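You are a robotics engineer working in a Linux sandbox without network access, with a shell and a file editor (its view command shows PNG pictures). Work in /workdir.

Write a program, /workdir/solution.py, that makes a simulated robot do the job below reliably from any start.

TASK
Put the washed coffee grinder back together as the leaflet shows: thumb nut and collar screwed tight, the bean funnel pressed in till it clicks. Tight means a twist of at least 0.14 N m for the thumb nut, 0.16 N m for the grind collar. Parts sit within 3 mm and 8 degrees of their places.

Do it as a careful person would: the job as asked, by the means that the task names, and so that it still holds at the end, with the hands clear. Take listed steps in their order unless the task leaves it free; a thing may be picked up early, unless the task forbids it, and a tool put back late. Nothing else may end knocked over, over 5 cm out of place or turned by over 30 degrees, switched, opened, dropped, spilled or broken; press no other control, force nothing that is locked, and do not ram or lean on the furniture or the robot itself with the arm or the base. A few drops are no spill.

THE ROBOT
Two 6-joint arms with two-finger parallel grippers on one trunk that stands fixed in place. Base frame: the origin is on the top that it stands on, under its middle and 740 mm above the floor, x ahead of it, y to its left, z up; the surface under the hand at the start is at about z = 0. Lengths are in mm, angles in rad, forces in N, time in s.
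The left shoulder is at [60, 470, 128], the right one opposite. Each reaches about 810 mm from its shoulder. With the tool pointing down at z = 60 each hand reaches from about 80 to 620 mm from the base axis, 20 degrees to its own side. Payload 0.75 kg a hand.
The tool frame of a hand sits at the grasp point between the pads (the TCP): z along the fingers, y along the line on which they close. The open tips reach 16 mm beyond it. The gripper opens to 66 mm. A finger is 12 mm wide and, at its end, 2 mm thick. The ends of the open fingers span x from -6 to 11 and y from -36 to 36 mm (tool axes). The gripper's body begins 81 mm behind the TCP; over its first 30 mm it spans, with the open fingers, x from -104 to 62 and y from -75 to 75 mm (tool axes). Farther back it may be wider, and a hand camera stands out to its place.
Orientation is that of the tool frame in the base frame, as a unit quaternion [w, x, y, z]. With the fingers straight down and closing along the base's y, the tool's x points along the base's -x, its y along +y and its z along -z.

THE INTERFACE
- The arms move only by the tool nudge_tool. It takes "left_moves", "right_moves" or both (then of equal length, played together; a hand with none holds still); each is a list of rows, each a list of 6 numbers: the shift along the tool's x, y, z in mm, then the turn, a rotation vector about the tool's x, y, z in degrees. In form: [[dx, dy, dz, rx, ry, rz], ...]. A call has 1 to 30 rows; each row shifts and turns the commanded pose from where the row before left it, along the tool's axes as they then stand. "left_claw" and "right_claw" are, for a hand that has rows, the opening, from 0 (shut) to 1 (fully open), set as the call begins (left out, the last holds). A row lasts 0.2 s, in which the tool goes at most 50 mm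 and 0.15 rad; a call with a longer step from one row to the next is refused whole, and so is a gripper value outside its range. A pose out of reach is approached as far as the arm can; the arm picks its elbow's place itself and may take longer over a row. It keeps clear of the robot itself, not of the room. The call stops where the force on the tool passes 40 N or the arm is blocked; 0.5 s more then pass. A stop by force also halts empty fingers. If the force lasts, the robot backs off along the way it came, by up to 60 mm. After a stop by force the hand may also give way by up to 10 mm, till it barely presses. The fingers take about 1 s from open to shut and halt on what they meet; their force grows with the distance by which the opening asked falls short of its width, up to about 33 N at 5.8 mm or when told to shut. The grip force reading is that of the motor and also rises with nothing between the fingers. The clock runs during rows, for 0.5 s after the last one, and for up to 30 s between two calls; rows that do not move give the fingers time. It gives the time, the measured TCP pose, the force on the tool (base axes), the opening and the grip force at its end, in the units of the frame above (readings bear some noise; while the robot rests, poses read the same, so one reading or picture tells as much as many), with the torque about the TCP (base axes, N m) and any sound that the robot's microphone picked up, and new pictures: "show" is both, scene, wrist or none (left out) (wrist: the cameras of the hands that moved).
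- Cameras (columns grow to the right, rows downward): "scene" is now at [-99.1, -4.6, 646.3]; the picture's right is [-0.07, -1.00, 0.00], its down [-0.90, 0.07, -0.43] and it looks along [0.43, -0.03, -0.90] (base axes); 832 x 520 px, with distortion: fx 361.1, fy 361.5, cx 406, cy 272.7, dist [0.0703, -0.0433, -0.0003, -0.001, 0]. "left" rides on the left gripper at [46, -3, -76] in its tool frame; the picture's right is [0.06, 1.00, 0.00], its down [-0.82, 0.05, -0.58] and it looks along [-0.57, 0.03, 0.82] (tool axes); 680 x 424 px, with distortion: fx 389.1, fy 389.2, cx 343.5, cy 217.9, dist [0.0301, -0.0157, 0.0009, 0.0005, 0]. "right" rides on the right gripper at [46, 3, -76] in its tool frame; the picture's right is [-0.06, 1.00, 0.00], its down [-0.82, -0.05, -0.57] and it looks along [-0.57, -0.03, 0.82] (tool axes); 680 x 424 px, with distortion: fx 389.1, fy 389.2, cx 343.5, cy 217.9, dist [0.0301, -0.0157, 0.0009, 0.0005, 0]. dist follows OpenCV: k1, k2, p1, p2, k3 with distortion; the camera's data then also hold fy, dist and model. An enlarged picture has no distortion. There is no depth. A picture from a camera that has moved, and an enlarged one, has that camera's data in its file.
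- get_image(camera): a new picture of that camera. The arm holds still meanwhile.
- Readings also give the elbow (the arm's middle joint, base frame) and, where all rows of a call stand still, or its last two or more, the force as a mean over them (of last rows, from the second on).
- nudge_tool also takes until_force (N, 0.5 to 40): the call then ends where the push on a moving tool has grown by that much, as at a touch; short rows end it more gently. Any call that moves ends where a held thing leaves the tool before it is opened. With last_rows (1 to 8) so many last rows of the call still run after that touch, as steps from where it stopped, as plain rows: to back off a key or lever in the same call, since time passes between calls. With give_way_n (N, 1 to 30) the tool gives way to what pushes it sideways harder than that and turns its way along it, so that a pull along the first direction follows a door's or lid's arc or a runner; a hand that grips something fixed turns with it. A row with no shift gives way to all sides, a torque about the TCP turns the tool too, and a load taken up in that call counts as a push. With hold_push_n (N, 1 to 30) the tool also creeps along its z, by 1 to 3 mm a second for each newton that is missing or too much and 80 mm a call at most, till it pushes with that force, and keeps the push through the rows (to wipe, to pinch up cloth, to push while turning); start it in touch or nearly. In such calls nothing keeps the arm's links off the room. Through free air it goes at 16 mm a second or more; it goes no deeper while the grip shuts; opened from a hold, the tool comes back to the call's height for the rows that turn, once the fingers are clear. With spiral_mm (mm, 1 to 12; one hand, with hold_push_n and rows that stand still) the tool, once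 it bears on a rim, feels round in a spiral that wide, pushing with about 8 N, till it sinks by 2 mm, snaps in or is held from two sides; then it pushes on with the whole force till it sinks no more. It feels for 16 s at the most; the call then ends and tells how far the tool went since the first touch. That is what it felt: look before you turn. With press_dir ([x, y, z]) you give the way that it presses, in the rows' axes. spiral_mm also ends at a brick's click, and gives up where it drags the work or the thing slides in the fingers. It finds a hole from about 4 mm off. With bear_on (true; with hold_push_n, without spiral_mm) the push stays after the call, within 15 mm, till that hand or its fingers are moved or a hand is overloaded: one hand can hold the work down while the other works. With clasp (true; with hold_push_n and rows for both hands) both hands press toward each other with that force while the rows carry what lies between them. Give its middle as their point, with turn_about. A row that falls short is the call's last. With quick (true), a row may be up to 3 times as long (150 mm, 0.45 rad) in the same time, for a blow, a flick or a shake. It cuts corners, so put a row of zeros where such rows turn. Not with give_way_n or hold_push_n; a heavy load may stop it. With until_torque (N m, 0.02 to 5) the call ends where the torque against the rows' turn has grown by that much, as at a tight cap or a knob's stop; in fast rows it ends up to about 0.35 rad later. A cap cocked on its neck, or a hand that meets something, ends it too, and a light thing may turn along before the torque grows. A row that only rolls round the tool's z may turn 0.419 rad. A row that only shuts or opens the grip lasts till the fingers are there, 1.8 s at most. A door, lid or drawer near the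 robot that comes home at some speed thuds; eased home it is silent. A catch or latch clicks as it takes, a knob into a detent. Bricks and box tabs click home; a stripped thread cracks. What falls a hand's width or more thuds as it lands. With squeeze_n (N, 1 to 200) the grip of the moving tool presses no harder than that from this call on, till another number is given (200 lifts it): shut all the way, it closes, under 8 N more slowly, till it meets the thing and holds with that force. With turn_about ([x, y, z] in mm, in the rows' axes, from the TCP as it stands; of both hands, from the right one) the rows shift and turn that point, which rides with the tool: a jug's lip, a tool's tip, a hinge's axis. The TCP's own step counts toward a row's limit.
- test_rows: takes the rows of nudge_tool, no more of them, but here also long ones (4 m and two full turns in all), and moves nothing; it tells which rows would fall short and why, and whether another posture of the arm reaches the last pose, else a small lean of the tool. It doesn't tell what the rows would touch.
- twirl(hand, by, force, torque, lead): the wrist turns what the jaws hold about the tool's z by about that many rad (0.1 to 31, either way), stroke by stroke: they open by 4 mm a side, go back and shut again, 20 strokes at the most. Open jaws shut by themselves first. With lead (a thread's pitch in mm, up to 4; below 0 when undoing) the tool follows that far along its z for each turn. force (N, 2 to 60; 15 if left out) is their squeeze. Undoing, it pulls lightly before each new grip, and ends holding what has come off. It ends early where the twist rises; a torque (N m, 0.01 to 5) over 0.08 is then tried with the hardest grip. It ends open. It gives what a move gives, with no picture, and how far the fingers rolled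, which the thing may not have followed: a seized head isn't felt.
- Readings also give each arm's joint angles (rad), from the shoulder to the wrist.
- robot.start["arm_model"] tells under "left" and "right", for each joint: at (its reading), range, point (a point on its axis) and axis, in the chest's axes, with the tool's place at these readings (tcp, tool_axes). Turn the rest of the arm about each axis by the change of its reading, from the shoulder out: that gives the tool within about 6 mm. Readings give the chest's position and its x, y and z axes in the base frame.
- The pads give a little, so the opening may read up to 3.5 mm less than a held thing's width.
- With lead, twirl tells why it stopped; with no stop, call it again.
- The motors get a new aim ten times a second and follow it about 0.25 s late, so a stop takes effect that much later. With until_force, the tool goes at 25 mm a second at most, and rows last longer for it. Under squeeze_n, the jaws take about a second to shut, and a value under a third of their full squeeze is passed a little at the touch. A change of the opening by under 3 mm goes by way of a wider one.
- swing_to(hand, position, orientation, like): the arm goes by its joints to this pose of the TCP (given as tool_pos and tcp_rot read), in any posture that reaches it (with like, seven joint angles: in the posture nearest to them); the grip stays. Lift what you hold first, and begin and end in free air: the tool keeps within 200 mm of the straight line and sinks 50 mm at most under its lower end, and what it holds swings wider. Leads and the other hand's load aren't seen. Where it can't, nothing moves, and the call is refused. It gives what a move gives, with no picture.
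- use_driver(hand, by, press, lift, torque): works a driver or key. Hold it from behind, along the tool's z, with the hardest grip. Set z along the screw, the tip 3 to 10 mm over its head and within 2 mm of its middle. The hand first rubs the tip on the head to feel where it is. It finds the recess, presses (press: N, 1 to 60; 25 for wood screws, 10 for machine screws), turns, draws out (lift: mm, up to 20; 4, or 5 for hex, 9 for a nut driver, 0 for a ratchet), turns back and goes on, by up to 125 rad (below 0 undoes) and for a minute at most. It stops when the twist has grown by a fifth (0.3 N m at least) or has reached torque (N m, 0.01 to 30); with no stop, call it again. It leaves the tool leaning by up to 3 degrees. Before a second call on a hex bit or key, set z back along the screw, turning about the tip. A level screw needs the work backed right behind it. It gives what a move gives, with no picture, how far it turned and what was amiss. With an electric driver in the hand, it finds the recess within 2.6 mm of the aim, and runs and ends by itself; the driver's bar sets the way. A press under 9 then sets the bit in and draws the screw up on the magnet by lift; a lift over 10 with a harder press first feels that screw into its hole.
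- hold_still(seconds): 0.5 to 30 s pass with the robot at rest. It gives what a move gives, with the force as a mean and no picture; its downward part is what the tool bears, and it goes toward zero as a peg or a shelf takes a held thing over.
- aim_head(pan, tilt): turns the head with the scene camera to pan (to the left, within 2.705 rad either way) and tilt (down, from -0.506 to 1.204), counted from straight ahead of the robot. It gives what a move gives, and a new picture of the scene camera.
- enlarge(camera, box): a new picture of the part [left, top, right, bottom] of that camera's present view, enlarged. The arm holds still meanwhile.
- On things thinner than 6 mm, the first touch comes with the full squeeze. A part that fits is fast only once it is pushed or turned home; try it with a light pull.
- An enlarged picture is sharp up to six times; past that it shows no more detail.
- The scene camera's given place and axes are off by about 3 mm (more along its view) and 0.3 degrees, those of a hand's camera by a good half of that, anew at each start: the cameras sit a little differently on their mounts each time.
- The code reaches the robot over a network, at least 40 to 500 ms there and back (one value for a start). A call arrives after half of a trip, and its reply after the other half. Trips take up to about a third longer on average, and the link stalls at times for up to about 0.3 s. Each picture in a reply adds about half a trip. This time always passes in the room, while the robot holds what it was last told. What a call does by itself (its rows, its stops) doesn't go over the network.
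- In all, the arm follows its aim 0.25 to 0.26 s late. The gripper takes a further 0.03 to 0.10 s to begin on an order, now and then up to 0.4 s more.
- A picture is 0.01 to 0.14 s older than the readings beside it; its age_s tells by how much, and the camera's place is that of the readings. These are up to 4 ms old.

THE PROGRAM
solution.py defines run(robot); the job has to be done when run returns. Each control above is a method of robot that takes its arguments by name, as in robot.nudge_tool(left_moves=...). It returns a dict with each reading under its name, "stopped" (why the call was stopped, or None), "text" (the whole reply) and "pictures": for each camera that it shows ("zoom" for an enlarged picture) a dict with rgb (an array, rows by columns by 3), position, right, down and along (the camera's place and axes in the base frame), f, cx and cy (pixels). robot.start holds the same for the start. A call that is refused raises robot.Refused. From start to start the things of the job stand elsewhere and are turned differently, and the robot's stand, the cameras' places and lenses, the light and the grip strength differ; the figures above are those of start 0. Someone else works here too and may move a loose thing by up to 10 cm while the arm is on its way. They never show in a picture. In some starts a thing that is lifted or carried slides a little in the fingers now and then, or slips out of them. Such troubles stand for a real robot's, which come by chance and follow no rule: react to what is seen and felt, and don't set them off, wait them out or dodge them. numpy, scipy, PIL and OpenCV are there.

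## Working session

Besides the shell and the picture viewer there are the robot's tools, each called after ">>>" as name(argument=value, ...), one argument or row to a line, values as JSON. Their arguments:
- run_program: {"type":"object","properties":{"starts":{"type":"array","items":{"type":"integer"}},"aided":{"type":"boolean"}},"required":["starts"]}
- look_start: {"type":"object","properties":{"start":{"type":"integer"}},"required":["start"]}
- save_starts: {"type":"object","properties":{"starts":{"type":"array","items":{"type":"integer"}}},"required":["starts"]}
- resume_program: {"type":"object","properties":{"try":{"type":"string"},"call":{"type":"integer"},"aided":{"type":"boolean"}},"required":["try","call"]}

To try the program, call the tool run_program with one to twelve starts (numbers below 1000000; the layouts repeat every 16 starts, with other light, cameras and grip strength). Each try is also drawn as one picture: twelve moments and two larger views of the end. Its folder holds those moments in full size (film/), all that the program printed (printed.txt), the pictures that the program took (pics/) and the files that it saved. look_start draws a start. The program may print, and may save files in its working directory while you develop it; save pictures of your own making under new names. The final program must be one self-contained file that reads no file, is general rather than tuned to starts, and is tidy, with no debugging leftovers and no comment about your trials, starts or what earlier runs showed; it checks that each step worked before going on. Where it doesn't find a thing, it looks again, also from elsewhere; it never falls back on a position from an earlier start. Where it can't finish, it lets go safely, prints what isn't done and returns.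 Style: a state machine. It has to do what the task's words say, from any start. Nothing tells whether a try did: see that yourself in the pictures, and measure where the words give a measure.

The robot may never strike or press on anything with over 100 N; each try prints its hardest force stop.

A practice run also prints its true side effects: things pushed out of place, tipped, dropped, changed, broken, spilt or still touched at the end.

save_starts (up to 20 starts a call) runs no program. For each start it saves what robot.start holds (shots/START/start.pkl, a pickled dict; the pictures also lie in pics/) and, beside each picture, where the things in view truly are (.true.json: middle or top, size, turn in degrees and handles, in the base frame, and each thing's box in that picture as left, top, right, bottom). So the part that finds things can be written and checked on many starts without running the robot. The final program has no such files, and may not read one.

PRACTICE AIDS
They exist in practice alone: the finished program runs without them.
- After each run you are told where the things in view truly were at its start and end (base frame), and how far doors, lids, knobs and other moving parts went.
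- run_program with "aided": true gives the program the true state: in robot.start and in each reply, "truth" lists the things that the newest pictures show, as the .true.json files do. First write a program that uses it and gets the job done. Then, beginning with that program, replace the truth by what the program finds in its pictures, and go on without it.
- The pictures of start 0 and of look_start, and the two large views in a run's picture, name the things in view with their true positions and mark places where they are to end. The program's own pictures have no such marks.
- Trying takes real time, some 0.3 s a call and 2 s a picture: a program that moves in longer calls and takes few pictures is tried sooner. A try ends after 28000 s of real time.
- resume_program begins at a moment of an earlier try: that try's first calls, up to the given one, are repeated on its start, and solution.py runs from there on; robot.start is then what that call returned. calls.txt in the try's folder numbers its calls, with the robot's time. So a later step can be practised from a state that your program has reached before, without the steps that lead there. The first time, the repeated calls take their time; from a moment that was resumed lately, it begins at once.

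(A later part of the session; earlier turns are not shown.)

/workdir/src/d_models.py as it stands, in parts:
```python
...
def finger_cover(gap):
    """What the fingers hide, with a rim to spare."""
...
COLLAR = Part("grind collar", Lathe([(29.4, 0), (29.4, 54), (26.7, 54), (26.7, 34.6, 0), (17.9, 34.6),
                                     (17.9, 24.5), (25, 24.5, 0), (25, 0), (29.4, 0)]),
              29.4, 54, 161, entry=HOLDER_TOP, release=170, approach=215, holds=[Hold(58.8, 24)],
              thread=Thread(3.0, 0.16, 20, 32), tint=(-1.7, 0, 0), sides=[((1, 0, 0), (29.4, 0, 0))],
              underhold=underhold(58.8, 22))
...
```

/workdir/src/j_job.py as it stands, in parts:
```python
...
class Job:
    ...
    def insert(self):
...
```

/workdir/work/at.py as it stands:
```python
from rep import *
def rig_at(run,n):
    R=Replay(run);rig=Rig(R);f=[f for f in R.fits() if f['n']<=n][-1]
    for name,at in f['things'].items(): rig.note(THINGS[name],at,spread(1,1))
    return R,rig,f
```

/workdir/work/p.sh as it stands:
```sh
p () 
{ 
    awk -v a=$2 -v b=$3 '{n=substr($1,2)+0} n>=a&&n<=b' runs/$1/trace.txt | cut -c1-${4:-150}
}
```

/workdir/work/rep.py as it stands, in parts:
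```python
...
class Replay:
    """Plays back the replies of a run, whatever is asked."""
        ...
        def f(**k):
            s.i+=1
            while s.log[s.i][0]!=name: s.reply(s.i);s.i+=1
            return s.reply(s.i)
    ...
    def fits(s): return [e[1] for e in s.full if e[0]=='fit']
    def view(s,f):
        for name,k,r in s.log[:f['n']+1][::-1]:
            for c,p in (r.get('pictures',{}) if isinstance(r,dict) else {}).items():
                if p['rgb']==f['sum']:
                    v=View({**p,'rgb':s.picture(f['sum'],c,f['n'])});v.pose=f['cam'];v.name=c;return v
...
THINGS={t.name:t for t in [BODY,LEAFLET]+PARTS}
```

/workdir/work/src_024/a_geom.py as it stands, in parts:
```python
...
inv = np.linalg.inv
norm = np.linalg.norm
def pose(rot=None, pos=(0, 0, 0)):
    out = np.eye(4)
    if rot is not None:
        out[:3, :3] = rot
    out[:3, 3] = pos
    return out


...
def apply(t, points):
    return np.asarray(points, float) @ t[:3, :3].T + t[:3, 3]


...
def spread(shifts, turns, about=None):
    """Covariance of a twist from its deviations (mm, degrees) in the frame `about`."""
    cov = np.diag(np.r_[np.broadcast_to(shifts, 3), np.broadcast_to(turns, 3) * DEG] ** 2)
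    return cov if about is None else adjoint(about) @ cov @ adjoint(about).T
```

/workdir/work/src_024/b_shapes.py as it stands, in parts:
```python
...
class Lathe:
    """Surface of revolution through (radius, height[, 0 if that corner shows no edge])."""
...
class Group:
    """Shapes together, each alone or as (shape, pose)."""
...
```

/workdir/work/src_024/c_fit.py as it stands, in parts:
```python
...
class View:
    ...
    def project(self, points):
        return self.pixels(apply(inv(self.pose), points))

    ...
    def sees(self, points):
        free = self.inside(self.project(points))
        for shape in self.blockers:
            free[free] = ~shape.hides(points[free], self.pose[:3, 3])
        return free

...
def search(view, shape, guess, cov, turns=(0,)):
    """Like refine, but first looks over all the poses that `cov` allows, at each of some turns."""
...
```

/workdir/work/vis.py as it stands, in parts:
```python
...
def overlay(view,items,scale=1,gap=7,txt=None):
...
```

View /workdir/pics/o.png

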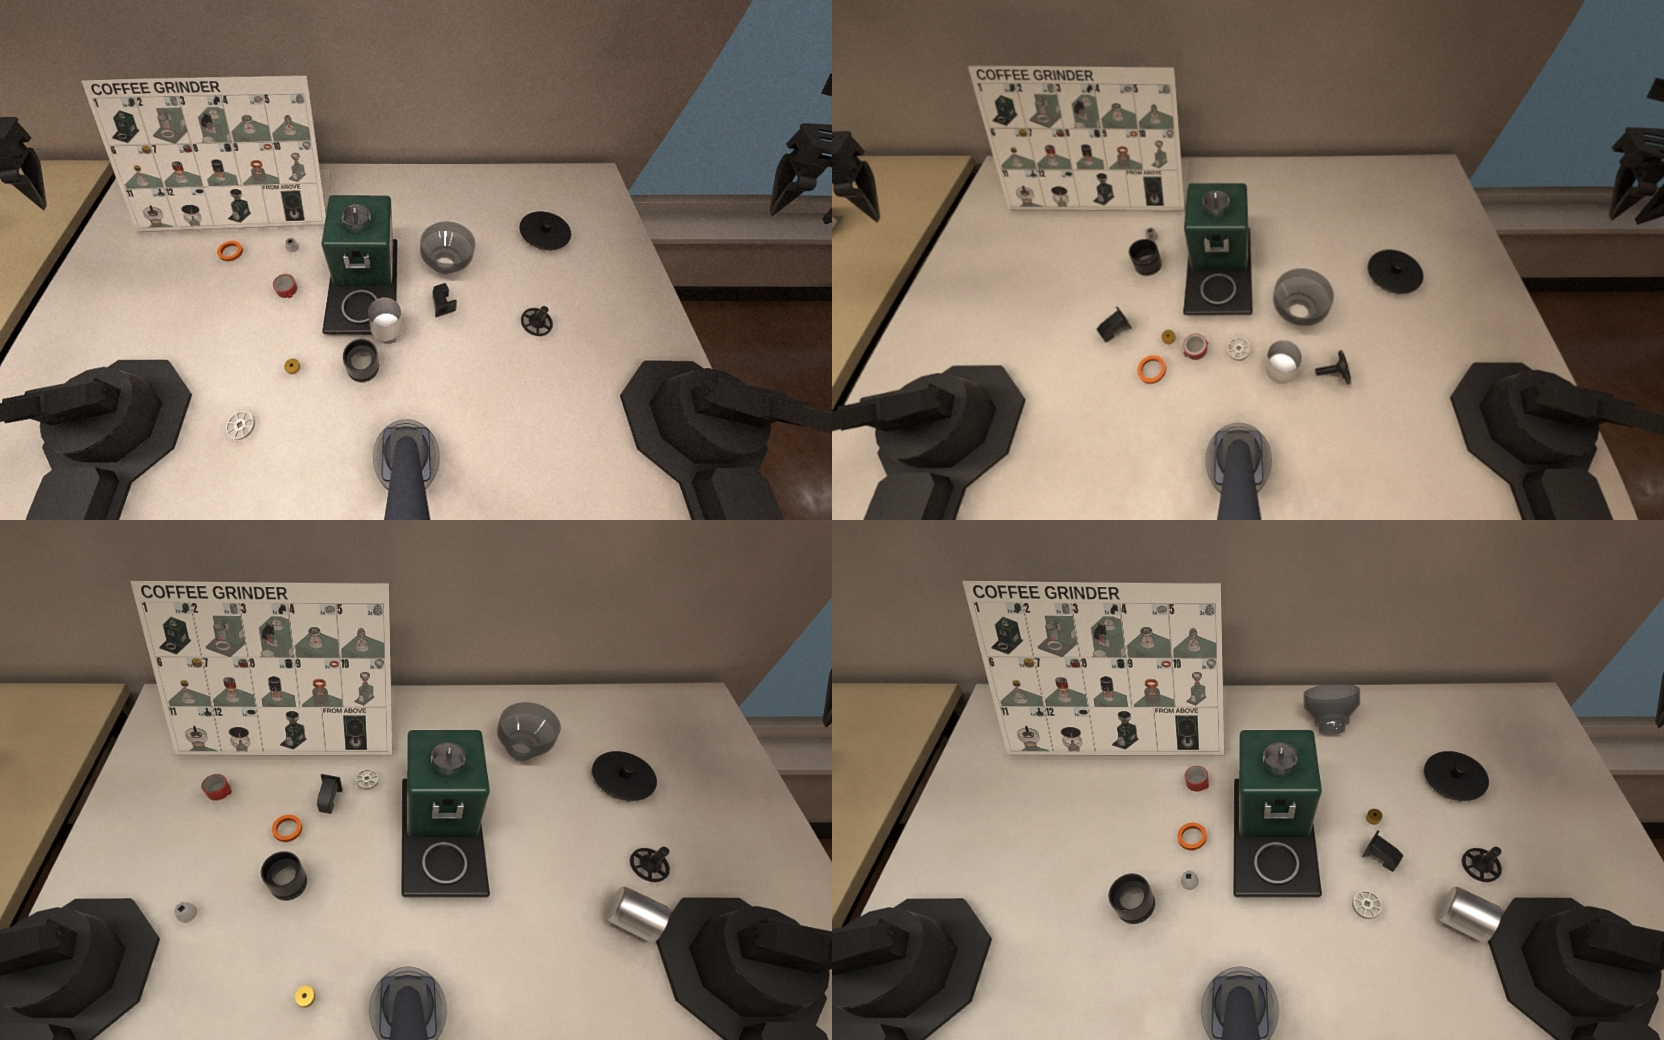

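```bash
cd /workdir && python - <<'E'
import sys;sys.path.insert(0,'work')
from at import *
ims=[]
def crop(run,n,name,ov=None):
    R=Replay(run);f=[f for f in R.fits() if f['n']>=n and f['name']==name][0];v=R.view(f);p=THINGS[name]
    x,y=v.project(apply(f['pose'],(0,0,p.height/2))).astype(int)
    im=overlay(v,[] if ov is None else [(p.shape,f['pose']@ov)],scale=2,gap=9)
    im=(255*(im/255.)**.7).astype(np.uint8)
    im=np.pad(im,((400,400),(400,400),(0,0)))[2*y+400-210:2*y+400+210,2*x+400-210:2*x+400+210];ims.append(im)
for n in(707,709):
    crop('025_start100',n,'grind collar');crop('025_start100',n,'grind collar',COLLAR.flip)
R=Replay('025_start100');ns=sorted({f['n'] for f in R.fits() if f['name']=='grind collar' and 660<f['n']<695});print(ns)
for n in ns[-4:-2]:
    crop('025_start100',n,'grind collar');crop('025_start100',n,'grind collar',np.eye(4))
cv2.imwrite('pics/o.png',np.vstack([np.hstack(ims[:4]),np.hstack(ims[4:])]))
E
source work/p.sh; p 025_start107 541 765 150 | grep -v "fit grinder\|fit sil\|fit fun\|fit fing" | head -90; p 025_start98 679 753 150 | grep -v "fit grinder\|fit sil\|fit fun\|fit fing"
```

```text
[678, 680, 691]
#541 1079s ## DROPPED drop
#541 1079s -- recover
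#542 1080s    gap 65.6 -> 65.6 0.0 z 182.3
#543 1083s -- choose
#543 1083s -- survey
#551 1087s    fit bean funnel  0.12 n600 s0 [-0.2 -0.1 -1.6 -0.5 -0.6 -0. ]
#551 1087s    missing ['bean funnel'] True
#551 1087s -- calibrate
#551 1087s -- seek
#553 1122s -- seek
#555 1155s -- seek
#557 1189s -- seek
#559 1224s    gap 66.0 -> 66.0 0.1 z 300.8
#561 1226s -- seek
#564 1263s -- seek
#566 1297s -- seek
#568 1328s -- seek
#571 1361s -- seek
#573 1397s -- seek
#576 1432s -- seek
#579 1468s -- seek
#582 1505s -- seek
#582 1505s TROUBLE seek the bean funnel is not to be found
#582 1505s    TRUTH bean funnel [ 222.9 -125. ] [-28.0, 111.0] yaw -90.0 tilt 59 | body [275.0, -60.0, 99.0] -90.0 0
#582 1505s -- recover
#583 1536s    gap 65.6 -> 65.6 0.0 z 170.8
#584 1539s -- choose
#584 1539s -- survey
#592 1542s    fit bean funnel  0.12 n600 s0 [-0.2  0.3 -1.4  0.1 -0.5  0. ]
#592 1542s    missing ['bean funnel'] True
#592 1542s -- calibrate
#592 1542s -- seek
#594 1577s -- seek
#596 1611s -- seek
#598 1645s -- seek
#601 1680s -- seek
#604 1716s -- seek
#607 1747s -- seek
#609 1783s -- seek
#612 1819s -- seek
#614 1853s -- seek
#616 1883s -- seek
#619 1919s -- seek
#622 1956s -- seek
#622 1956s TROUBLE seek the bean funnel is not to be found
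#622 1956s    TRUTH bean funnel [ 222.9 -125. ] [-28.0, 111.0] yaw -90.0 tilt 59 | body [275.0, -60.0, 99.0] -90.0 0
#622 1956s -- recover
#623 1986s    gap 65.6 -> 65.6 0.1 z 171.0
#624 1989s -- choose
#624 1989s -- survey
#632 1993s    fit bean funnel  0.15 n591 s16 [ -1.7  -0.2 -27.4   3.4   6.4   0. ]
#632 1993s    fit bean funnel  0.45 n391 s0 [ 0. -0. -0.  0. -0.  0.]
#632 1993s    missing [] True
#632 1993s -- calibrate
#632 1993s -- seek
#632 1993s -- choose
#632 1993s ===== bean funnel right at [ 498.6 -186.9   21.6] tilt 60 lean -60 skew [0. 0. 0.] rest [ 435.8 -249.4]
#632 1993s -- approach
#633 2025s    gap 20.6 -> 20.1 0.1 z 304.0
#635 2029s    fit bean funnel  0.41 n321 s0 [ 1.   1.8  0.3  0.3 -0.1  0. ]
#635 2029s    fit bean funnel wide 0.48 n320 s2 [ 2.2  2.4  0.1  0.5 -0.6 -0.4]
#635 2029s    fit bean funnel wide 0.09 n274 s0 [ 0.3  0.4 -0.  -0.   0.6  0. ]
#635 2029s    fit bean funnel wide 0.51 n323 s0 [ 0.8  0.2 -0.  -0.  -0.5 -0. ]
#635 2029s -- hover
#637 2035s    fit bean funnel  0.52 n419 s1 [ 0.9 -0.1  0.7 -0.1 -0.6  0. ]
#637 2035s    fit bean funnel wide 0.53 n417 s1 [ 0.9 -0.1  0.7 -0.1 -0.6  0.1]
#637 2035s    fit bean funnel wide 0.06 n525 s2 [ 0.7  0.4  2.8  1.  -0.6  0.1]
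#637 2035s    fit bean funnel wide 0.53 n421 s0 [ 0.2 -0.  -0.1 -0.  -0.2 -0. ]
#637 2035s -- take
#643 2045s    bear 0 z 66.0 F [-4.0, -1.3, -1.3] M [0.16, -0.12, 0.02] gap 20.1
#644 2046s    gap 0 -> 0.0 22.9 z 66.1
#644 2046s TROUBLE take the fingers did not close on the bean funnel
#644 2046s    TRUTH bean funnel [ 212.9 -155. ] [-45.0, 130.0] yaw -82.0 tilt 56 | body [275.0, -60.0, 99.0] -90.0 0
#644 2046s -- recover
#645 2047s    gap 10.6 -> 11.0 0.0 z 65.9
#646 2051s -- choose
#646 2051s -- survey
#654 2058s    fit bean funnel  0.18 n388 s1 [ 0.7  1.9  1.3  0.3 -0.  -0.2]
#654 2058s    fit bean funnel  0.12 n600 s0 [-0.1 -0.1 -1.7  0.3 -0.5  0. ]
#654 2058s    missing ['bean funnel'] True
#654 2058s -- calibrate
#654 2058s -- seek
#655 2090s    gap 66.0 -> 65.8 0.1 z 297.1
#657 2095s -- seek
#659 2129s -- seek
#661 2162s -- seek
#664 2197s -- seek
#666 2232s -- seek
#668 2268s -- seek
#671 2303s -- seek
#679 1932s ## DROPPED drop
#679 1932s -- recover
#680 1933s    gap 66.0 -> 66.0 0.1 z 238.3
#681 1935s -- choose
#681 1935s -- survey
#689 1941s    fit bean funnel  0.18 n436 s4 [ 0.7  0.4 11.3  5.6  1.1  0. ]
#689 1941s    fit bean funnel  0.50 n377 s0 [ 0. -0. -0. -0. -0. -0.]
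#689 1941s    missing [] True
#689 1941s -- calibrate
#689 1941s -- seek
#689 1941s -- choose
#689 1941s ===== bean funnel right at [418.1 -54.2  21.6] tilt 60 lean 48 skew [0. 0. 0.] rest None
#689 1941s -- approach
#690 1974s    gap 20.6 -> 20.4 0.1 z 302.1
#692 1979s    fit bean funnel  0.42 n436 s1 [ 1.4  1.4 -1.3 -0.3 -0.4  0.7]
#692 1979s    fit bean funnel wide 0.42 n434 s0 [ 1.5  1.4 -1.3 -0.3 -0.5  0.3]
#692 1979s    fit bean funnel wide 0.09 n366 s3 [ 0.4 -1.3  2.9  0.2  1.4 -0. ]
#692 1979s    fit bean funnel wide 0.42 n438 s0 [ 0.1  0.   0.  -0.  -0.1  0. ]
#692 1979s -- hover
#694 1985s    fit bean funnel  0.50 n414 s0 [-0.8 -0.3  0.8  0.  -0.   0.1]
#694 1985s    fit bean funnel wide 0.50 n414 s0 [-0.8 -0.3  0.8  0.  -0.   0.1]
#694 1985s    fit bean funnel wide 0.12 n480 s2 [-0.  -1.1 -0.5 -1.4  1.9 -0.1]
#694 1985s    fit bean funnel wide 0.50 n413 s0 [-0.  0.  0.  0. -0.  0.]
#694 1985s -- take
#698 1993s    bear 0 z 87.5 F [-1.8, -2.0, -1.6] M [0.18, 0.0, 0.02] gap 20.4
#699 1994s    gap 0 -> 3.8 22.5 z 87.9
#701 1996s    fit bean funnel  0.13 n327 s3 [ 1.6 -0.3 -1.4  0.7 -1.3  0.4]
#701 1996s    fit bean funnel wide 0.21 n263 s2 [-11.4  -7.   -1.7  -5.1   9.2   0. ]
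#701 1996s TROUBLE take the bean funnel does not lie right in the hand
#701 1996s    TRUTH bean funnel [  44.9 -182. ] [-5.0, 145.0] yaw 171.0 tilt 52 | body [325.0, 90.0, 99.0] -90.0 0
#701 1996s -- recover
#701 1996s -- put_back
#701 1996s -- set_down
#703 2002s    fit bean funnel  0.18 n348 s6 [ 4.9  2.5  0.3  1.9 -3.7 -0.2]
#703 2002s    fit bean funnel wide 0.23 n256 s3 [-12.4  -7.9  -1.7  -5.4   9.3  -0.2]
#705 2005s    push 2 [  68.3 -250.     0. ] F [-0.1, -0.1, 2.6] M [-0.06, 0.1, -0.11] gap 3.4
#706 2006s    gap 20.6 -> 20.3 0.2 z 73.4
#708 2010s    fit bean funnel  0.82 n75 s0 [ 1.7 -1.6 -0.3 -0.1 -0.2 -0.1]
#708 2010s -- choose
#708 2010s -- survey
#716 2016s    fit bean funnel  0.58 n363 s3 [ 3.6  0.1 -0.  -0.   0.  -0. ]
#716 2016s    missing [] True
#716 2016s -- calibrate
#716 2016s -- seek
#716 2016s -- choose
#716 2016s ===== bean funnel right at [ 426.8 -160.6   -0. ] tilt 0 lean 48 skew [0. 0. 0.] rest None
#716 2016s -- approach
#718 2027s    fit bean funnel  0.53 n285 s3 [ 4.   2.   2.2  0.1  0.5 -0.8]
#718 2027s    fit bean funnel wide 0.54 n284 s1 [ 4.1  2.   2.2  0.1  0.5 -0.4]
#718 2027s    fit bean funnel wide 0.12 n399 s0 [ 0.3 -0.3  0.3 -0.2 -0.3  0. ]
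#718 2027s    fit bean funnel wide 0.53 n282 s0 [-0.1 -0.   0.  -0.1  0.4 -0. ]
#718 2027s -- hover
#720 2032s    fit bean funnel  0.65 n199 s3 [ 0.  -2.8 -2.9 -0.6  0.6 -0.4]
#720 2032s    fit bean funnel wide 0.63 n201 s2 [-0.3 -2.9 -2.7 -0.5  0.6 -0.2]
#720 2032s    fit bean funnel wide 0.20 n385 s7 [ 0.9  5.   1.8  0.1 -1.1  0.1]
#720 2032s    fit bean funnel wide 0.65 n203 s0 [-0.  -0.1  0.  -0.1  0.1 -0. ]
#720 2032s -- take
#725 2040s    bear 0 z 76.3 F [-0.8, -2.4, -1.0] M [0.01, -0.05, 0.07] gap 20.3
#726 2041s    gap 0 -> 2.5 21.8 z 76.5
#728 2044s    fit bean funnel  0.21 n335 s2 [ 1.3  0.8  1.2  0.9 -1.4 -0.5]
#728 2044s    fit bean funnel wide 0.25 n345 s1 [ 5.1  3.7 -0.4  1.2 -2.5  0.5]
#728 2044s TROUBLE take the bean funnel does not lie right in the hand
#728 2044s    TRUTH bean funnel [  62.9 -253. ] [27.0, 115.0] yaw -165.0 tilt 4 | body [325.0, 90.0, 99.0] -90.0 0
#728 2044s -- recover
#728 2044s -- put_back
#728 2044s -- set_down
#730 2047s    fit bean funnel  0.25 n334 s6 [ 1.8  1.1 -0.6  0.9 -2.3 -0.6]
#730 2047s    fit bean funnel wide 0.22 n330 s1 [ 0.9 -1.1  0.8 -1.2 -0.8 -0.1]
#732 2050s    push 2 [  31.4 -250.8   -0.9] F [1.3, 3.4, 4.2] M [-0.02, 0.19, -0.21] gap 2.4
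#733 2052s    gap 20.6 -> 20.4 0.0 z 76.0
#735 2055s    fit bean funnel  0.71 n198 s2 [-0.6 -4.1 -0.   0.   0.1 -0.1]
#735 2055s -- choose
#735 2055s -- survey
#743 2061s    fit bean funnel  0.60 n370 s1 [-0.2 -1.5 -0.1 -0.   0.  -0. ]
#743 2061s    missing [] True
#743 2061s -- calibrate
#743 2061s -- seek
#743 2061s -- choose
#743 2061s ===== bean funnel right at [ 388.9 -159.3   -0. ] tilt 0 lean 48 skew [0. 0. 0.] rest None
#743 2061s -- approach
#745 2073s    fit bean funnel  0.57 n269 s0 [-1.3  1.8  2.5  0.4  0.1  0.2]
#745 2073s    fit bean funnel wide 0.57 n268 s0 [-1.3  1.8  2.5  0.4  0.1  0.2]
#745 2073s    fit bean funnel wide 0.15 n312 s0 [-0.1 -0.5 -0.4 -0.3  0.4  0. ]
#745 2073s    fit bean funnel wide 0.58 n269 s0 [ 0.1  0.1 -0.   0.3 -0.3  0. ]
#745 2073s -- hover
#747 2079s    fit bean funnel  0.70 n203 s1 [-0.4 -1.8 -2.  -0.4  0.   0.1]
#747 2079s    fit bean funnel wide 0.65 n198 s1 [-2.4 -2.5 -0.9 -0.3  0.2  0. ]
#747 2079s    fit bean funnel wide 0.14 n449 s13 [ 0.6 -1.8 -6.4  2.2  2.4 -0. ]
#747 2079s    fit bean funnel wide 0.70 n203 s0 [-0.3 -0.3  0.1 -0.1 -0.1  0. ]
#747 2079s -- take
#749 2083s    bear 0 z 76.4 F [0.4, 1.7, -0.8] M [-0.05, 0.06, -0.05] gap 20.4
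#750 2084s    gap 0 -> 4.1 22.2 z 76.8
#752 2086s    fit bean funnel  0.36 n270 s7 [ 0.1  2.2 -0.2  2.1 -1.9  1.1]
#752 2086s    fit bean funnel wide 0.38 n273 s2 [-0.6  2.   0.   2.1 -1.8  0.8]Traceback (most recent call last):
  File "<stdin>", line 15, in <module>
    return _nx.concatenate(arrs, 0, dtype=dtype, casting=casting)
           ~~~~~~~~~~~~~~~^^^^^^^^^^^^^^^^^^^^^^^^^^^^^^^^^^^^^^^
ValueError: all the input array dimensions except for the concatenation axis must match exactly, but along dimension 1, the array at index 0 has size 1680 and the array at index 1 has size 840
```

View /workdir/pics/o.png

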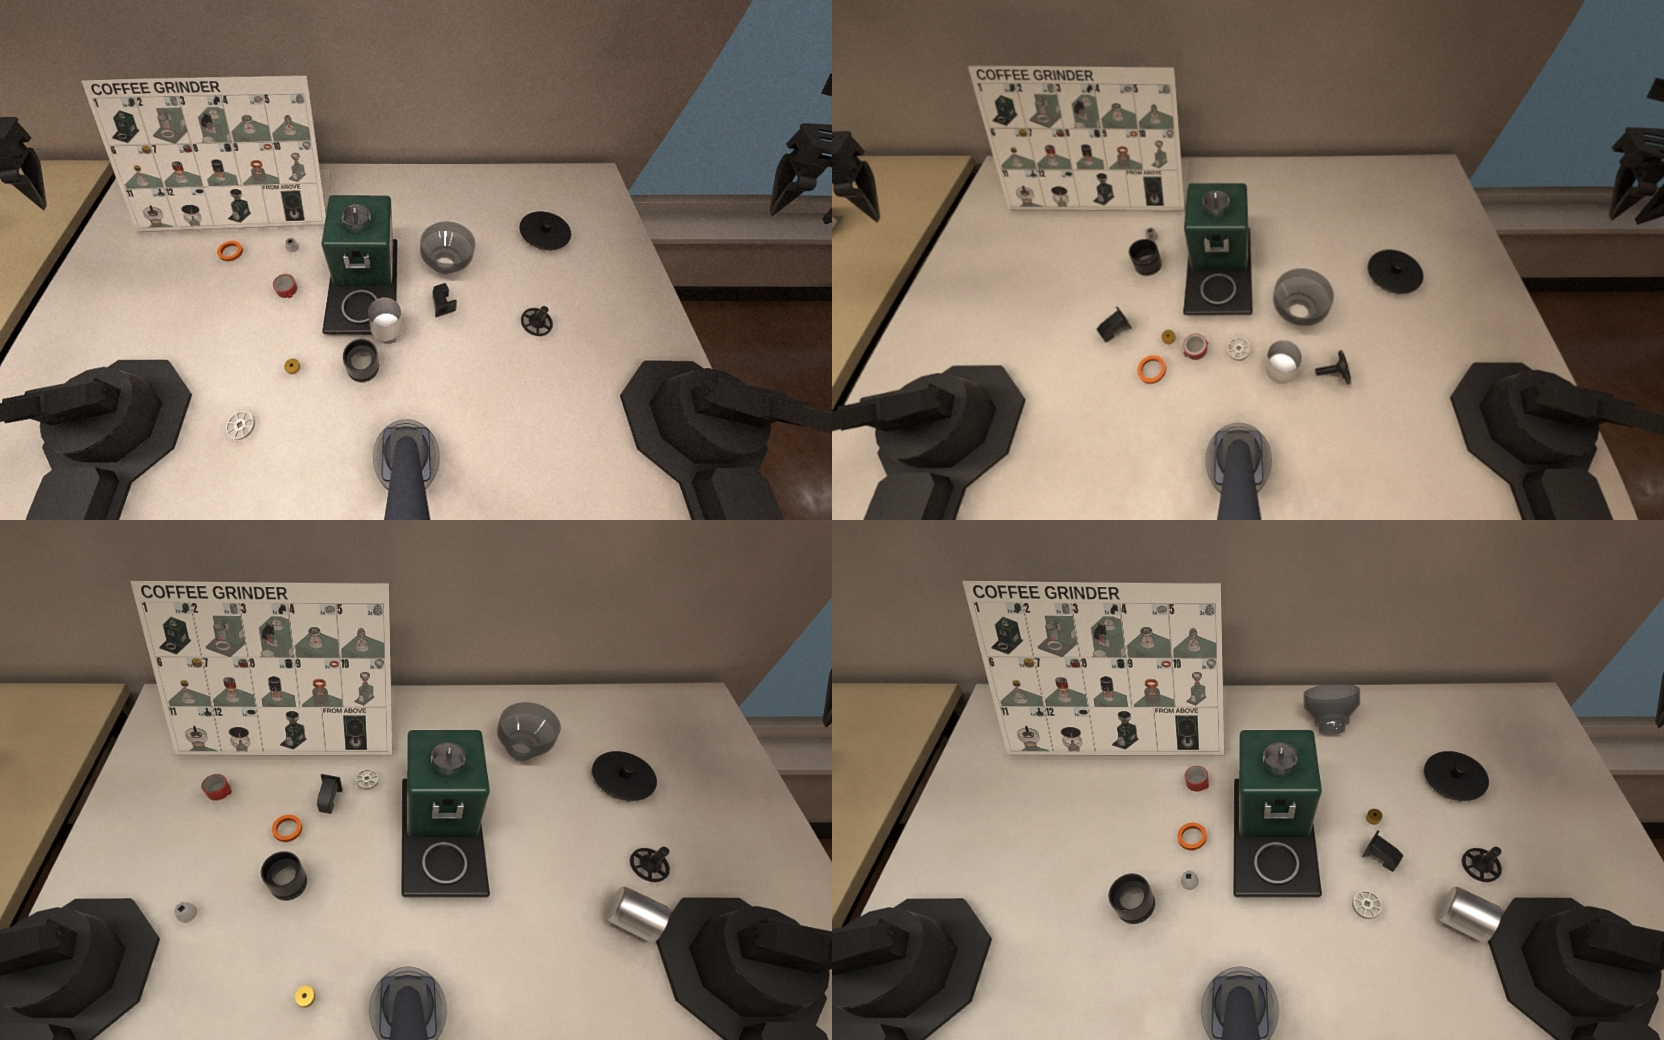

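```bash
cd /workdir && python - <<'E'
import sys;sys.path.insert(0,'work')
from at import *
ims=[]
def crop(run,n,name,ov=None):
    R=Replay(run);f=[f for f in R.fits() if f['n']>=n and f['name']==name][0];v=R.view(f);p=THINGS[name]
    x,y=v.project(apply(f['pose'],(0,0,p.height/2))).astype(int)
    im=overlay(v,[] if ov is None else [(p.shape,f['pose']@ov)],scale=2,gap=9)
    im=(255*(im/255.)**.7).astype(np.uint8)
    im=np.pad(im,((400,400),(400,400),(0,0)))[2*y+400-210:2*y+400+210,2*x+400-210:2*x+400+210];ims.append(im)
for n in(707,709):
    crop('025_start100',n,'grind collar');crop('025_start100',n,'grind collar',COLLAR.flip)
for n in (678,680):
    crop('025_start100',n,'grind collar');crop('025_start100',n,'grind collar',np.eye(4))
cv2.imwrite('pics/o.png',np.vstack([np.hstack(ims[:4]),np.hstack(ims[4:])]))
E
grep -h "===== bean funnel" runs/01[89]*/trace.txt runs/02[24]*/trace.txt | awk '{for(i=1;i<=NF;i++) if($i=="lean") print $(i+1)}' | sort | uniq -c; grep -l "take the bean funnel does not" runs/0[12][8924]*/trace.txt
```

```text
      5 0
      8 16
     24 24
     10 32
      3 40
      5 8
runs/019_start69/trace.txt
```

View /workdir/pics/o.png

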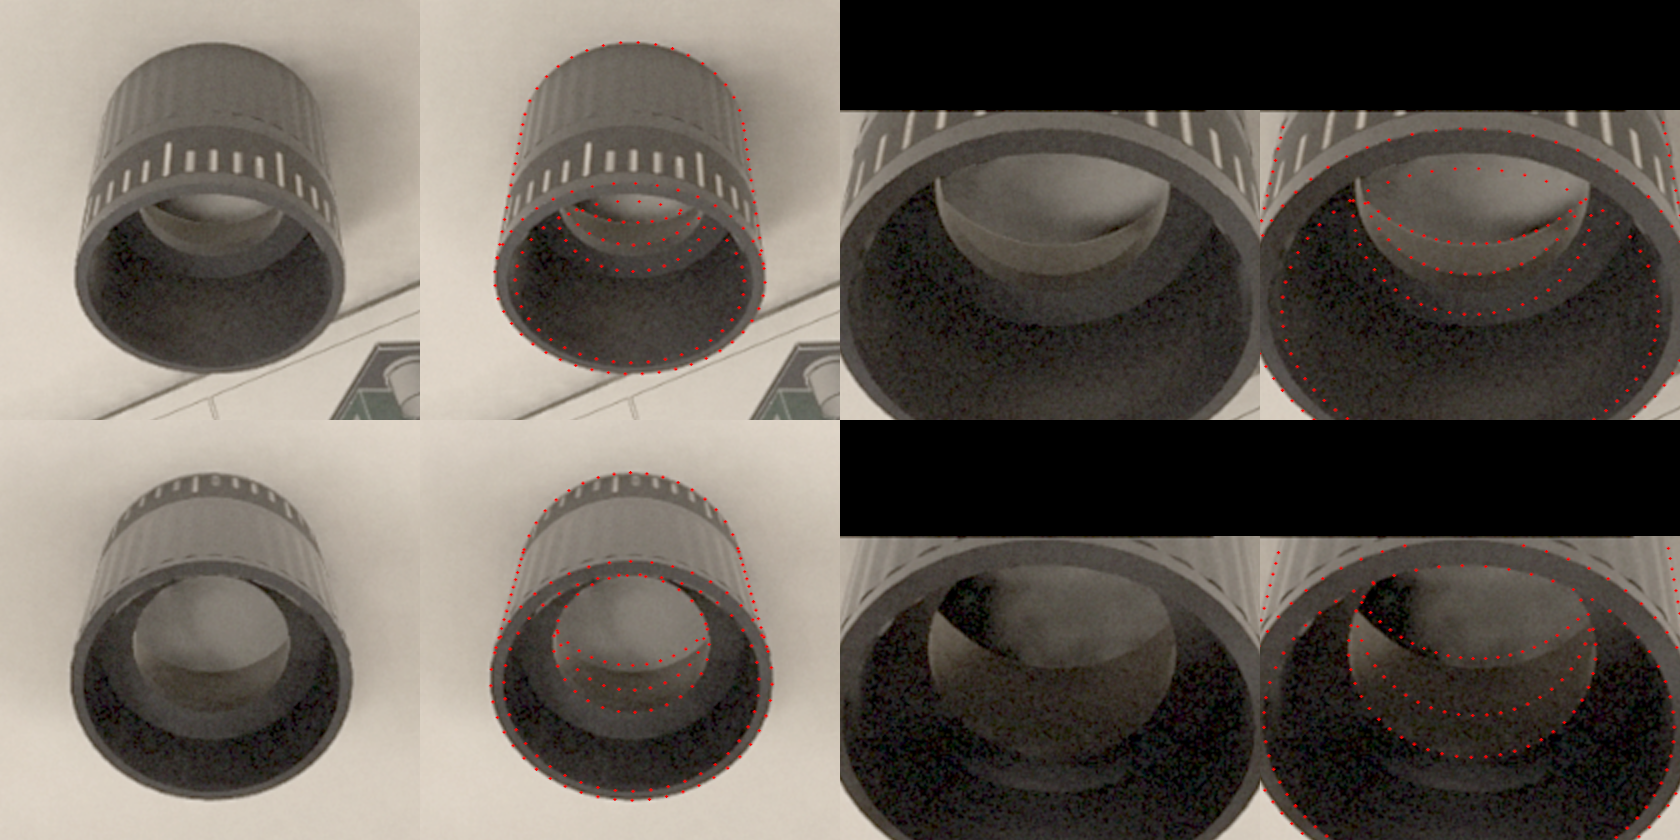

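```bash
cd /workdir && cat > work/t45.py <<'E'
from at import *
def mk(band,r=26.7):
    return Lathe([(29.4,0)]+([(29.4,band)] if band else [])+[(29.4,54),(26.7,54),(26.7,34.6,0),(17.9,34.6),(17.9,24.5),(r,24.5,0),(r,0),(29.4,0)])
cases=[]
for run in ['025_start100','025_start97','025_start98','025_start107','024_start91','024_start94','024_start86']:
    R=Replay(run);done=set()
    for f in R.fits():
        if f['name']!='grind collar' or f['support']<.5 or f['sum'] in done or f['name'] in f['held'] or abs(f['pose'][2,3])>32: continue
        t=f['truth'].get('grind collar',{}).get('tilt');done.add(f['sum']);v=R.view(f)
        if v is None or v.name not in('left','right') or abs(v.project(f['pose'][:3,3])[0]-340)>100: continue
        T,gap=f['tools'][v.name];v.blockers=[Group((finger_cover(gap),T))]
        at=f['pose']
        if t==180: at=at@COLLAR.flip
        cases.append((run,f['n'],t,v,at))
print([(c[0][-3:],c[1],c[2]) for c in cases])
for band in(0,13,14,15,16):
    sh=mk(band);o=np.array([[search(v,sh,at@ch,spread(2,2)).support for ch in(np.eye(4),COLLAR.flip)] for _,_,_,v,at in cases])
    print(band,'mean %.3f'%o[:,0].mean(),(o[:,0]-o[:,1]).round(2))
E
python work/t45.py
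```

```text
[('100', 154, 0), ('100', 678, 0), ('100', 680, 0), ('100', 707, 180), ('100', 709, 180), ('100', 723, 180), ('t97', 170, 0), ('t97', 269, 0), ('t97', 382, 0), ('t97', 384, 0), ('t97', 409, 90), ('t97', 411, 90), ('t98', 438, 0), ('t98', 462, 0), ('t98', 552, 0), ('t98', 554, 0), ('t98', 576, 90), ('t98', 579, 90), ('t98', 595, 0), ('t98', 597, 0), ('t98', 599, 0), ('t98', 614, 0), ('107', 162, 0), ('107', 182, 0), ('107', 260, 0), ('107', 314, 0), ('107', 362, 0), ('107', 432, 0), ('107', 434, 0), ('107', 460, 0), ('107', 462, 0), ('107', 479, 0), ('t91', 144, 0), ('t91', 166, 0), ('t91', 332, 0), ('t91', 334, 0), ('t94', 159, 0), ('t94', 271, 0), ('t94', 300, 0), ('t94', 302, 0), ('t86', 48, 0), ('t86', 331, 0), ('t86', 360, 0), ('t86', 362, 0), ('t86', 376, 0), ('t86', 380, 0), ('t86', 382, 0)]
0 mean 0.803 [-0.02  0.05  0.05  0.    0.02  0.04 -0.   -0.01  0.04  0.07 -0.    0.01  0.03  0.02  0.03  0.09  0.    0.    0.    0.04  0.08  0.06  0.04  0.06 -0.01  0.02  0.    0.02  0.05  0.01  0.04  0.08 -0.
  0.01 -0.    0.05 -0.    0.02  0.06  0.05 -0.01 -0.    0.01  0.06  0.09  0.04  0.04]
13 mean 0.741 [-0.03  0.06  0.07 -0.   -0.01  0.04  0.01  0.    0.05  0.08 -0.03 -0.02  0.03  0.01  0.03  0.1  -0.01  0.01 -0.    0.04  0.1   0.07  0.07  0.05 -0.25  0.02 -0.35  0.01  0.07  0.    0.07  0.08 -0.06
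  0.01  0.01  0.09  0.03  0.04  0.06  0.06  0.02  0.   -0.01  0.06  0.12  0.04  0.06]
14 mean 0.746 [-0.03  0.07  0.06 -0.   -0.01  0.04  0.02  0.02  0.06  0.08 -0.03 -0.02  0.04  0.02  0.03  0.1   0.01 -0.   -0.    0.05  0.09  0.07  0.07  0.05 -0.24  0.03 -0.31  0.02  0.07  0.01  0.07  0.07 -0.03
  0.01  0.02  0.08  0.05  0.05  0.07  0.06  0.07  0.02 -0.    0.05  0.13  0.04  0.05]
15 mean 0.743 [-0.03  0.07  0.07 -0.   -0.    0.04  0.    0.01  0.06  0.08 -0.01 -0.01  0.03  0.02  0.05  0.1  -0.01  0.04 -0.    0.05  0.09  0.07  0.09  0.06 -0.31  0.02 -0.34  0.02  0.08  0.01  0.07  0.07 -0.04
  0.01  0.01  0.08  0.    0.03  0.08  0.06  0.03  0.    0.    0.05  0.13  0.05  0.06]
16 mean 0.744 [-0.03  0.09  0.06 -0.01 -0.    0.04 -0.01 -0.    0.08  0.07 -0.   -0.    0.02  0.02  0.06  0.1  -0.01 -0.01 -0.    0.07  0.09  0.07  0.11  0.08 -0.28  0.01 -0.36  0.02  0.07  0.01  0.07  0.07  0.04
  0.02  0.    0.08 -0.    0.02  0.1   0.06  0.02 -0.01  0.01  0.06  0.13  0.06  0.05]
```

```bash
cd /workdir && cat >> work/t45.py <<'E'
def rough(view,at,z):
    eye=apply(inv(at),view.pose[:3,3]);a=np.arctan2(eye[1],eye[0])+np.linspace(-.8,.8,90)
    pts=apply(at,np.c_[29.4*np.cos(a),29.4*np.sin(a),0*a+z])
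    if np.hypot(*eye[:2])<.3*norm(eye-(0,0,z))+29: return np.nan
    c,r=np.round(view.project(pts[view.sees(pts)])).astype(int).T
    if len(r)<40: return np.nan
    g=np.log(view.rgb[r,c].mean(1)+8);return np.percentile(g,90)-np.percentile(g,40)
for c in cases: print(c[0][-3:],c[1],c[2],np.array([[rough(c[3],c[4],z) for z in(3,5,7,9)],[rough(c[3],c[4],54-z) for z in(3,5,7,9)]]).ravel(),round(norm(c[4][:3,3]-c[3].pose[:3,3])))
E
sed -i 's/^for band in(0,13,14,15,16):/for band in():/' work/t45.py; python work/t45.py | tail -n +2
```

```text
100 154 0 [nan nan nan nan nan nan nan nan] 275
100 678 0 [ nan  nan  nan  nan 0.2  0.12 0.14 0.14] 211
100 680 0 [ nan  nan  nan  nan 0.25  nan  nan  nan] 152
100 707 180 [0.23 1.08 1.12 1.19 0.23 0.24 0.24 0.22] 171
100 709 180 [0.31 1.17 1.13  nan  nan  nan  nan  nan] 110
100 723 180 [nan nan nan nan nan nan nan nan] 117
t97 170 0 [0.48 0.49 0.49 0.46 0.27 0.08 0.08 0.08] 329
t97 269 0 [0.24 0.44 0.41 0.42 0.15 0.11 0.11 0.13] 313
t97 382 0 [ nan  nan  nan  nan 0.34 0.3  0.35 0.35] 212
t97 384 0 [ nan  nan  nan  nan 0.36 0.18  nan  nan] 157
t97 409 90 [0.89 0.94 0.98 0.97 0.71 0.62 0.61 0.6 ] 333
t97 411 90 [nan nan nan nan nan nan nan nan] 166
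t98 438 0 [0.39 0.66 0.75 0.76 0.23 0.24 0.24 0.24] 263
t98 462 0 [0.62 0.77 0.74 0.75 0.44 0.56 0.56 0.57] 222
t98 552 0 [ nan  nan  nan  nan 0.3  0.32 0.33 0.35] 212
t98 554 0 [nan nan nan nan nan nan nan nan] 163
t98 576 90 [0.33 1.09 1.16 1.09 0.53 0.47 0.51 0.45] 206
t98 579 90 [ nan 0.98 1.1  1.11 0.56 0.6  0.75 0.85] 149
t98 595 0 [nan nan nan nan nan nan nan nan] 156
t98 597 0 [ nan  nan  nan  nan 0.27 0.2  0.19 0.21] 212
t98 599 0 [nan nan nan nan nan nan nan nan] 162
t98 614 0 [nan nan nan nan nan nan nan nan] 174
107 162 0 [nan nan nan nan nan nan nan nan] 272
107 182 0 [0.4  0.36 0.44 0.38 0.16 0.14 0.14 0.13] 423
107 260 0 [0.54 0.58 0.58 0.66  nan  nan  nan  nan] 271
107 314 0 [0.54 0.76 0.81 0.78 0.3  0.29 0.29 0.28] 254
107 362 0 [0.47 0.48 0.52 0.55  nan  nan  nan  nan] 276
107 432 0 [0.52 0.82 0.82 0.9  0.29 0.28 0.26 0.25] 206
107 434 0 [ nan  nan  nan  nan 0.37  nan  nan  nan] 148
107 460 0 [0.41 0.75 0.75 0.71 0.28 0.35 0.35 0.38] 210
107 462 0 [ nan  nan  nan  nan 0.39 0.46 0.56 0.56] 153
107 479 0 [nan nan nan nan nan nan nan nan] 169
t91 144 0 [0.39 0.57 0.65 0.6   nan  nan  nan  nan] 273
t91 166 0 [0.6  0.88 0.89 0.83 0.27 0.29 0.23 0.25] 258
t91 332 0 [0.51 0.91 0.88 0.89 0.19 0.2  0.22 0.21] 209
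t91 334 0 [ nan  nan  nan  nan 0.29 0.37 0.36 0.34] 140
t94 159 0 [0.34 0.36 0.38 0.34 0.15 0.13 0.13 0.12] 307
t94 271 0 [0.4  0.39 0.4  0.44 0.13 0.05 0.05 0.05] 297
t94 300 0 [ nan  nan  nan  nan 0.15 0.12 0.16 0.16] 213
t94 302 0 [nan nan nan nan nan nan nan nan] 153
t86 48 0 [0.45 0.58 0.55 0.56 0.15 0.16 0.22 0.23] 280
t86 331 0 [0.31 0.5  0.57 0.53 0.15 0.12 0.13 0.18] 350
t86 360 0 [0.58 0.74 0.67 0.7  0.2  0.21 0.22 0.22] 211
t86 362 0 [nan nan nan nan nan nan nan nan] 160
t86 376 0 [nan nan nan nan nan nan nan nan] 175
t86 380 0 [ nan  nan  nan  nan 0.42 0.46 0.45 0.46] 210
t86 382 0 [ nan  nan  nan  nan 0.31 0.28 0.25 0.26] 157
```

```bash
cd /workdir && sed -i 's/g=np.log(view.rgb\[r,c\].mean(1)+8);return .*/g=np.log(view.rgb[r,c].mean(1)+8);return np.percentile(g[3:-3]-np.maximum(g[:-6],g[6:]),90)/; s/<.3\*norm/<.2*norm/; s/in(3,5,7,9)/in(6,)/g' work/t45.py && python work/t45.py | tail -n +2 | awk '{printf "%s | ", $0} NR%4==0{print ""}'
```

```text
100 154 0 [nan nan] 275 | 100 678 0 [0.68 0.09] 211 | 100 680 0 [nan nan] 152 | 100 707 180 [1.09 0.05] 171 | 
100 709 180 [0.95  nan] 110 | 100 723 180 [nan nan] 117 | t97 170 0 [0.32 0.04] 329 | t97 269 0 [0.34 0.02] 313 | 
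t97 382 0 [0.46 0.07] 212 | t97 384 0 [nan nan] 157 | t97 409 90 [0.06 0.38] 333 | t97 411 90 [nan nan] 166 | 
t98 438 0 [0.73 0.04] 263 | t98 462 0 [0.77 0.13] 222 | t98 552 0 [0.65 0.08] 212 | t98 554 0 [ nan 0.05] 163 | 
t98 576 90 [1.1  0.15] 206 | t98 579 90 [1.16 0.13] 149 | t98 595 0 [nan nan] 156 | t98 597 0 [0.65 0.08] 212 | 
t98 599 0 [nan 0.1] 162 | t98 614 0 [nan nan] 174 | 107 162 0 [ nan 0.06] 272 | 107 182 0 [0.31 0.02] 423 | 
107 260 0 [0.53  nan] 271 | 107 314 0 [0.65 0.06] 254 | 107 362 0 [0.46  nan] 276 | 107 432 0 [0.93 0.05] 206 | 
107 434 0 [nan nan] 148 | 107 460 0 [0.69 0.07] 210 | 107 462 0 [ nan 0.06] 153 | 107 479 0 [nan nan] 169 | 
t91 144 0 [0.51  nan] 273 | t91 166 0 [0.88 0.07] 258 | t91 332 0 [0.97 0.05] 209 | t91 334 0 [ nan 0.06] 140 | 
t94 159 0 [0.32 0.03] 307 | t94 271 0 [0.36 0.03] 297 | t94 300 0 [0.56 0.05] 213 | t94 302 0 [nan nan] 153 | 
t86 48 0 [0.42 0.09] 280 | t86 331 0 [0.46 0.04] 350 | t86 360 0 [0.63 0.09] 211 | t86 362 0 [nan nan] 160 | 
t86 376 0 [nan nan] 175 | t86 380 0 [0.58 0.08] 210 | t86 382 0 [ nan 0.08] 157 | 
```

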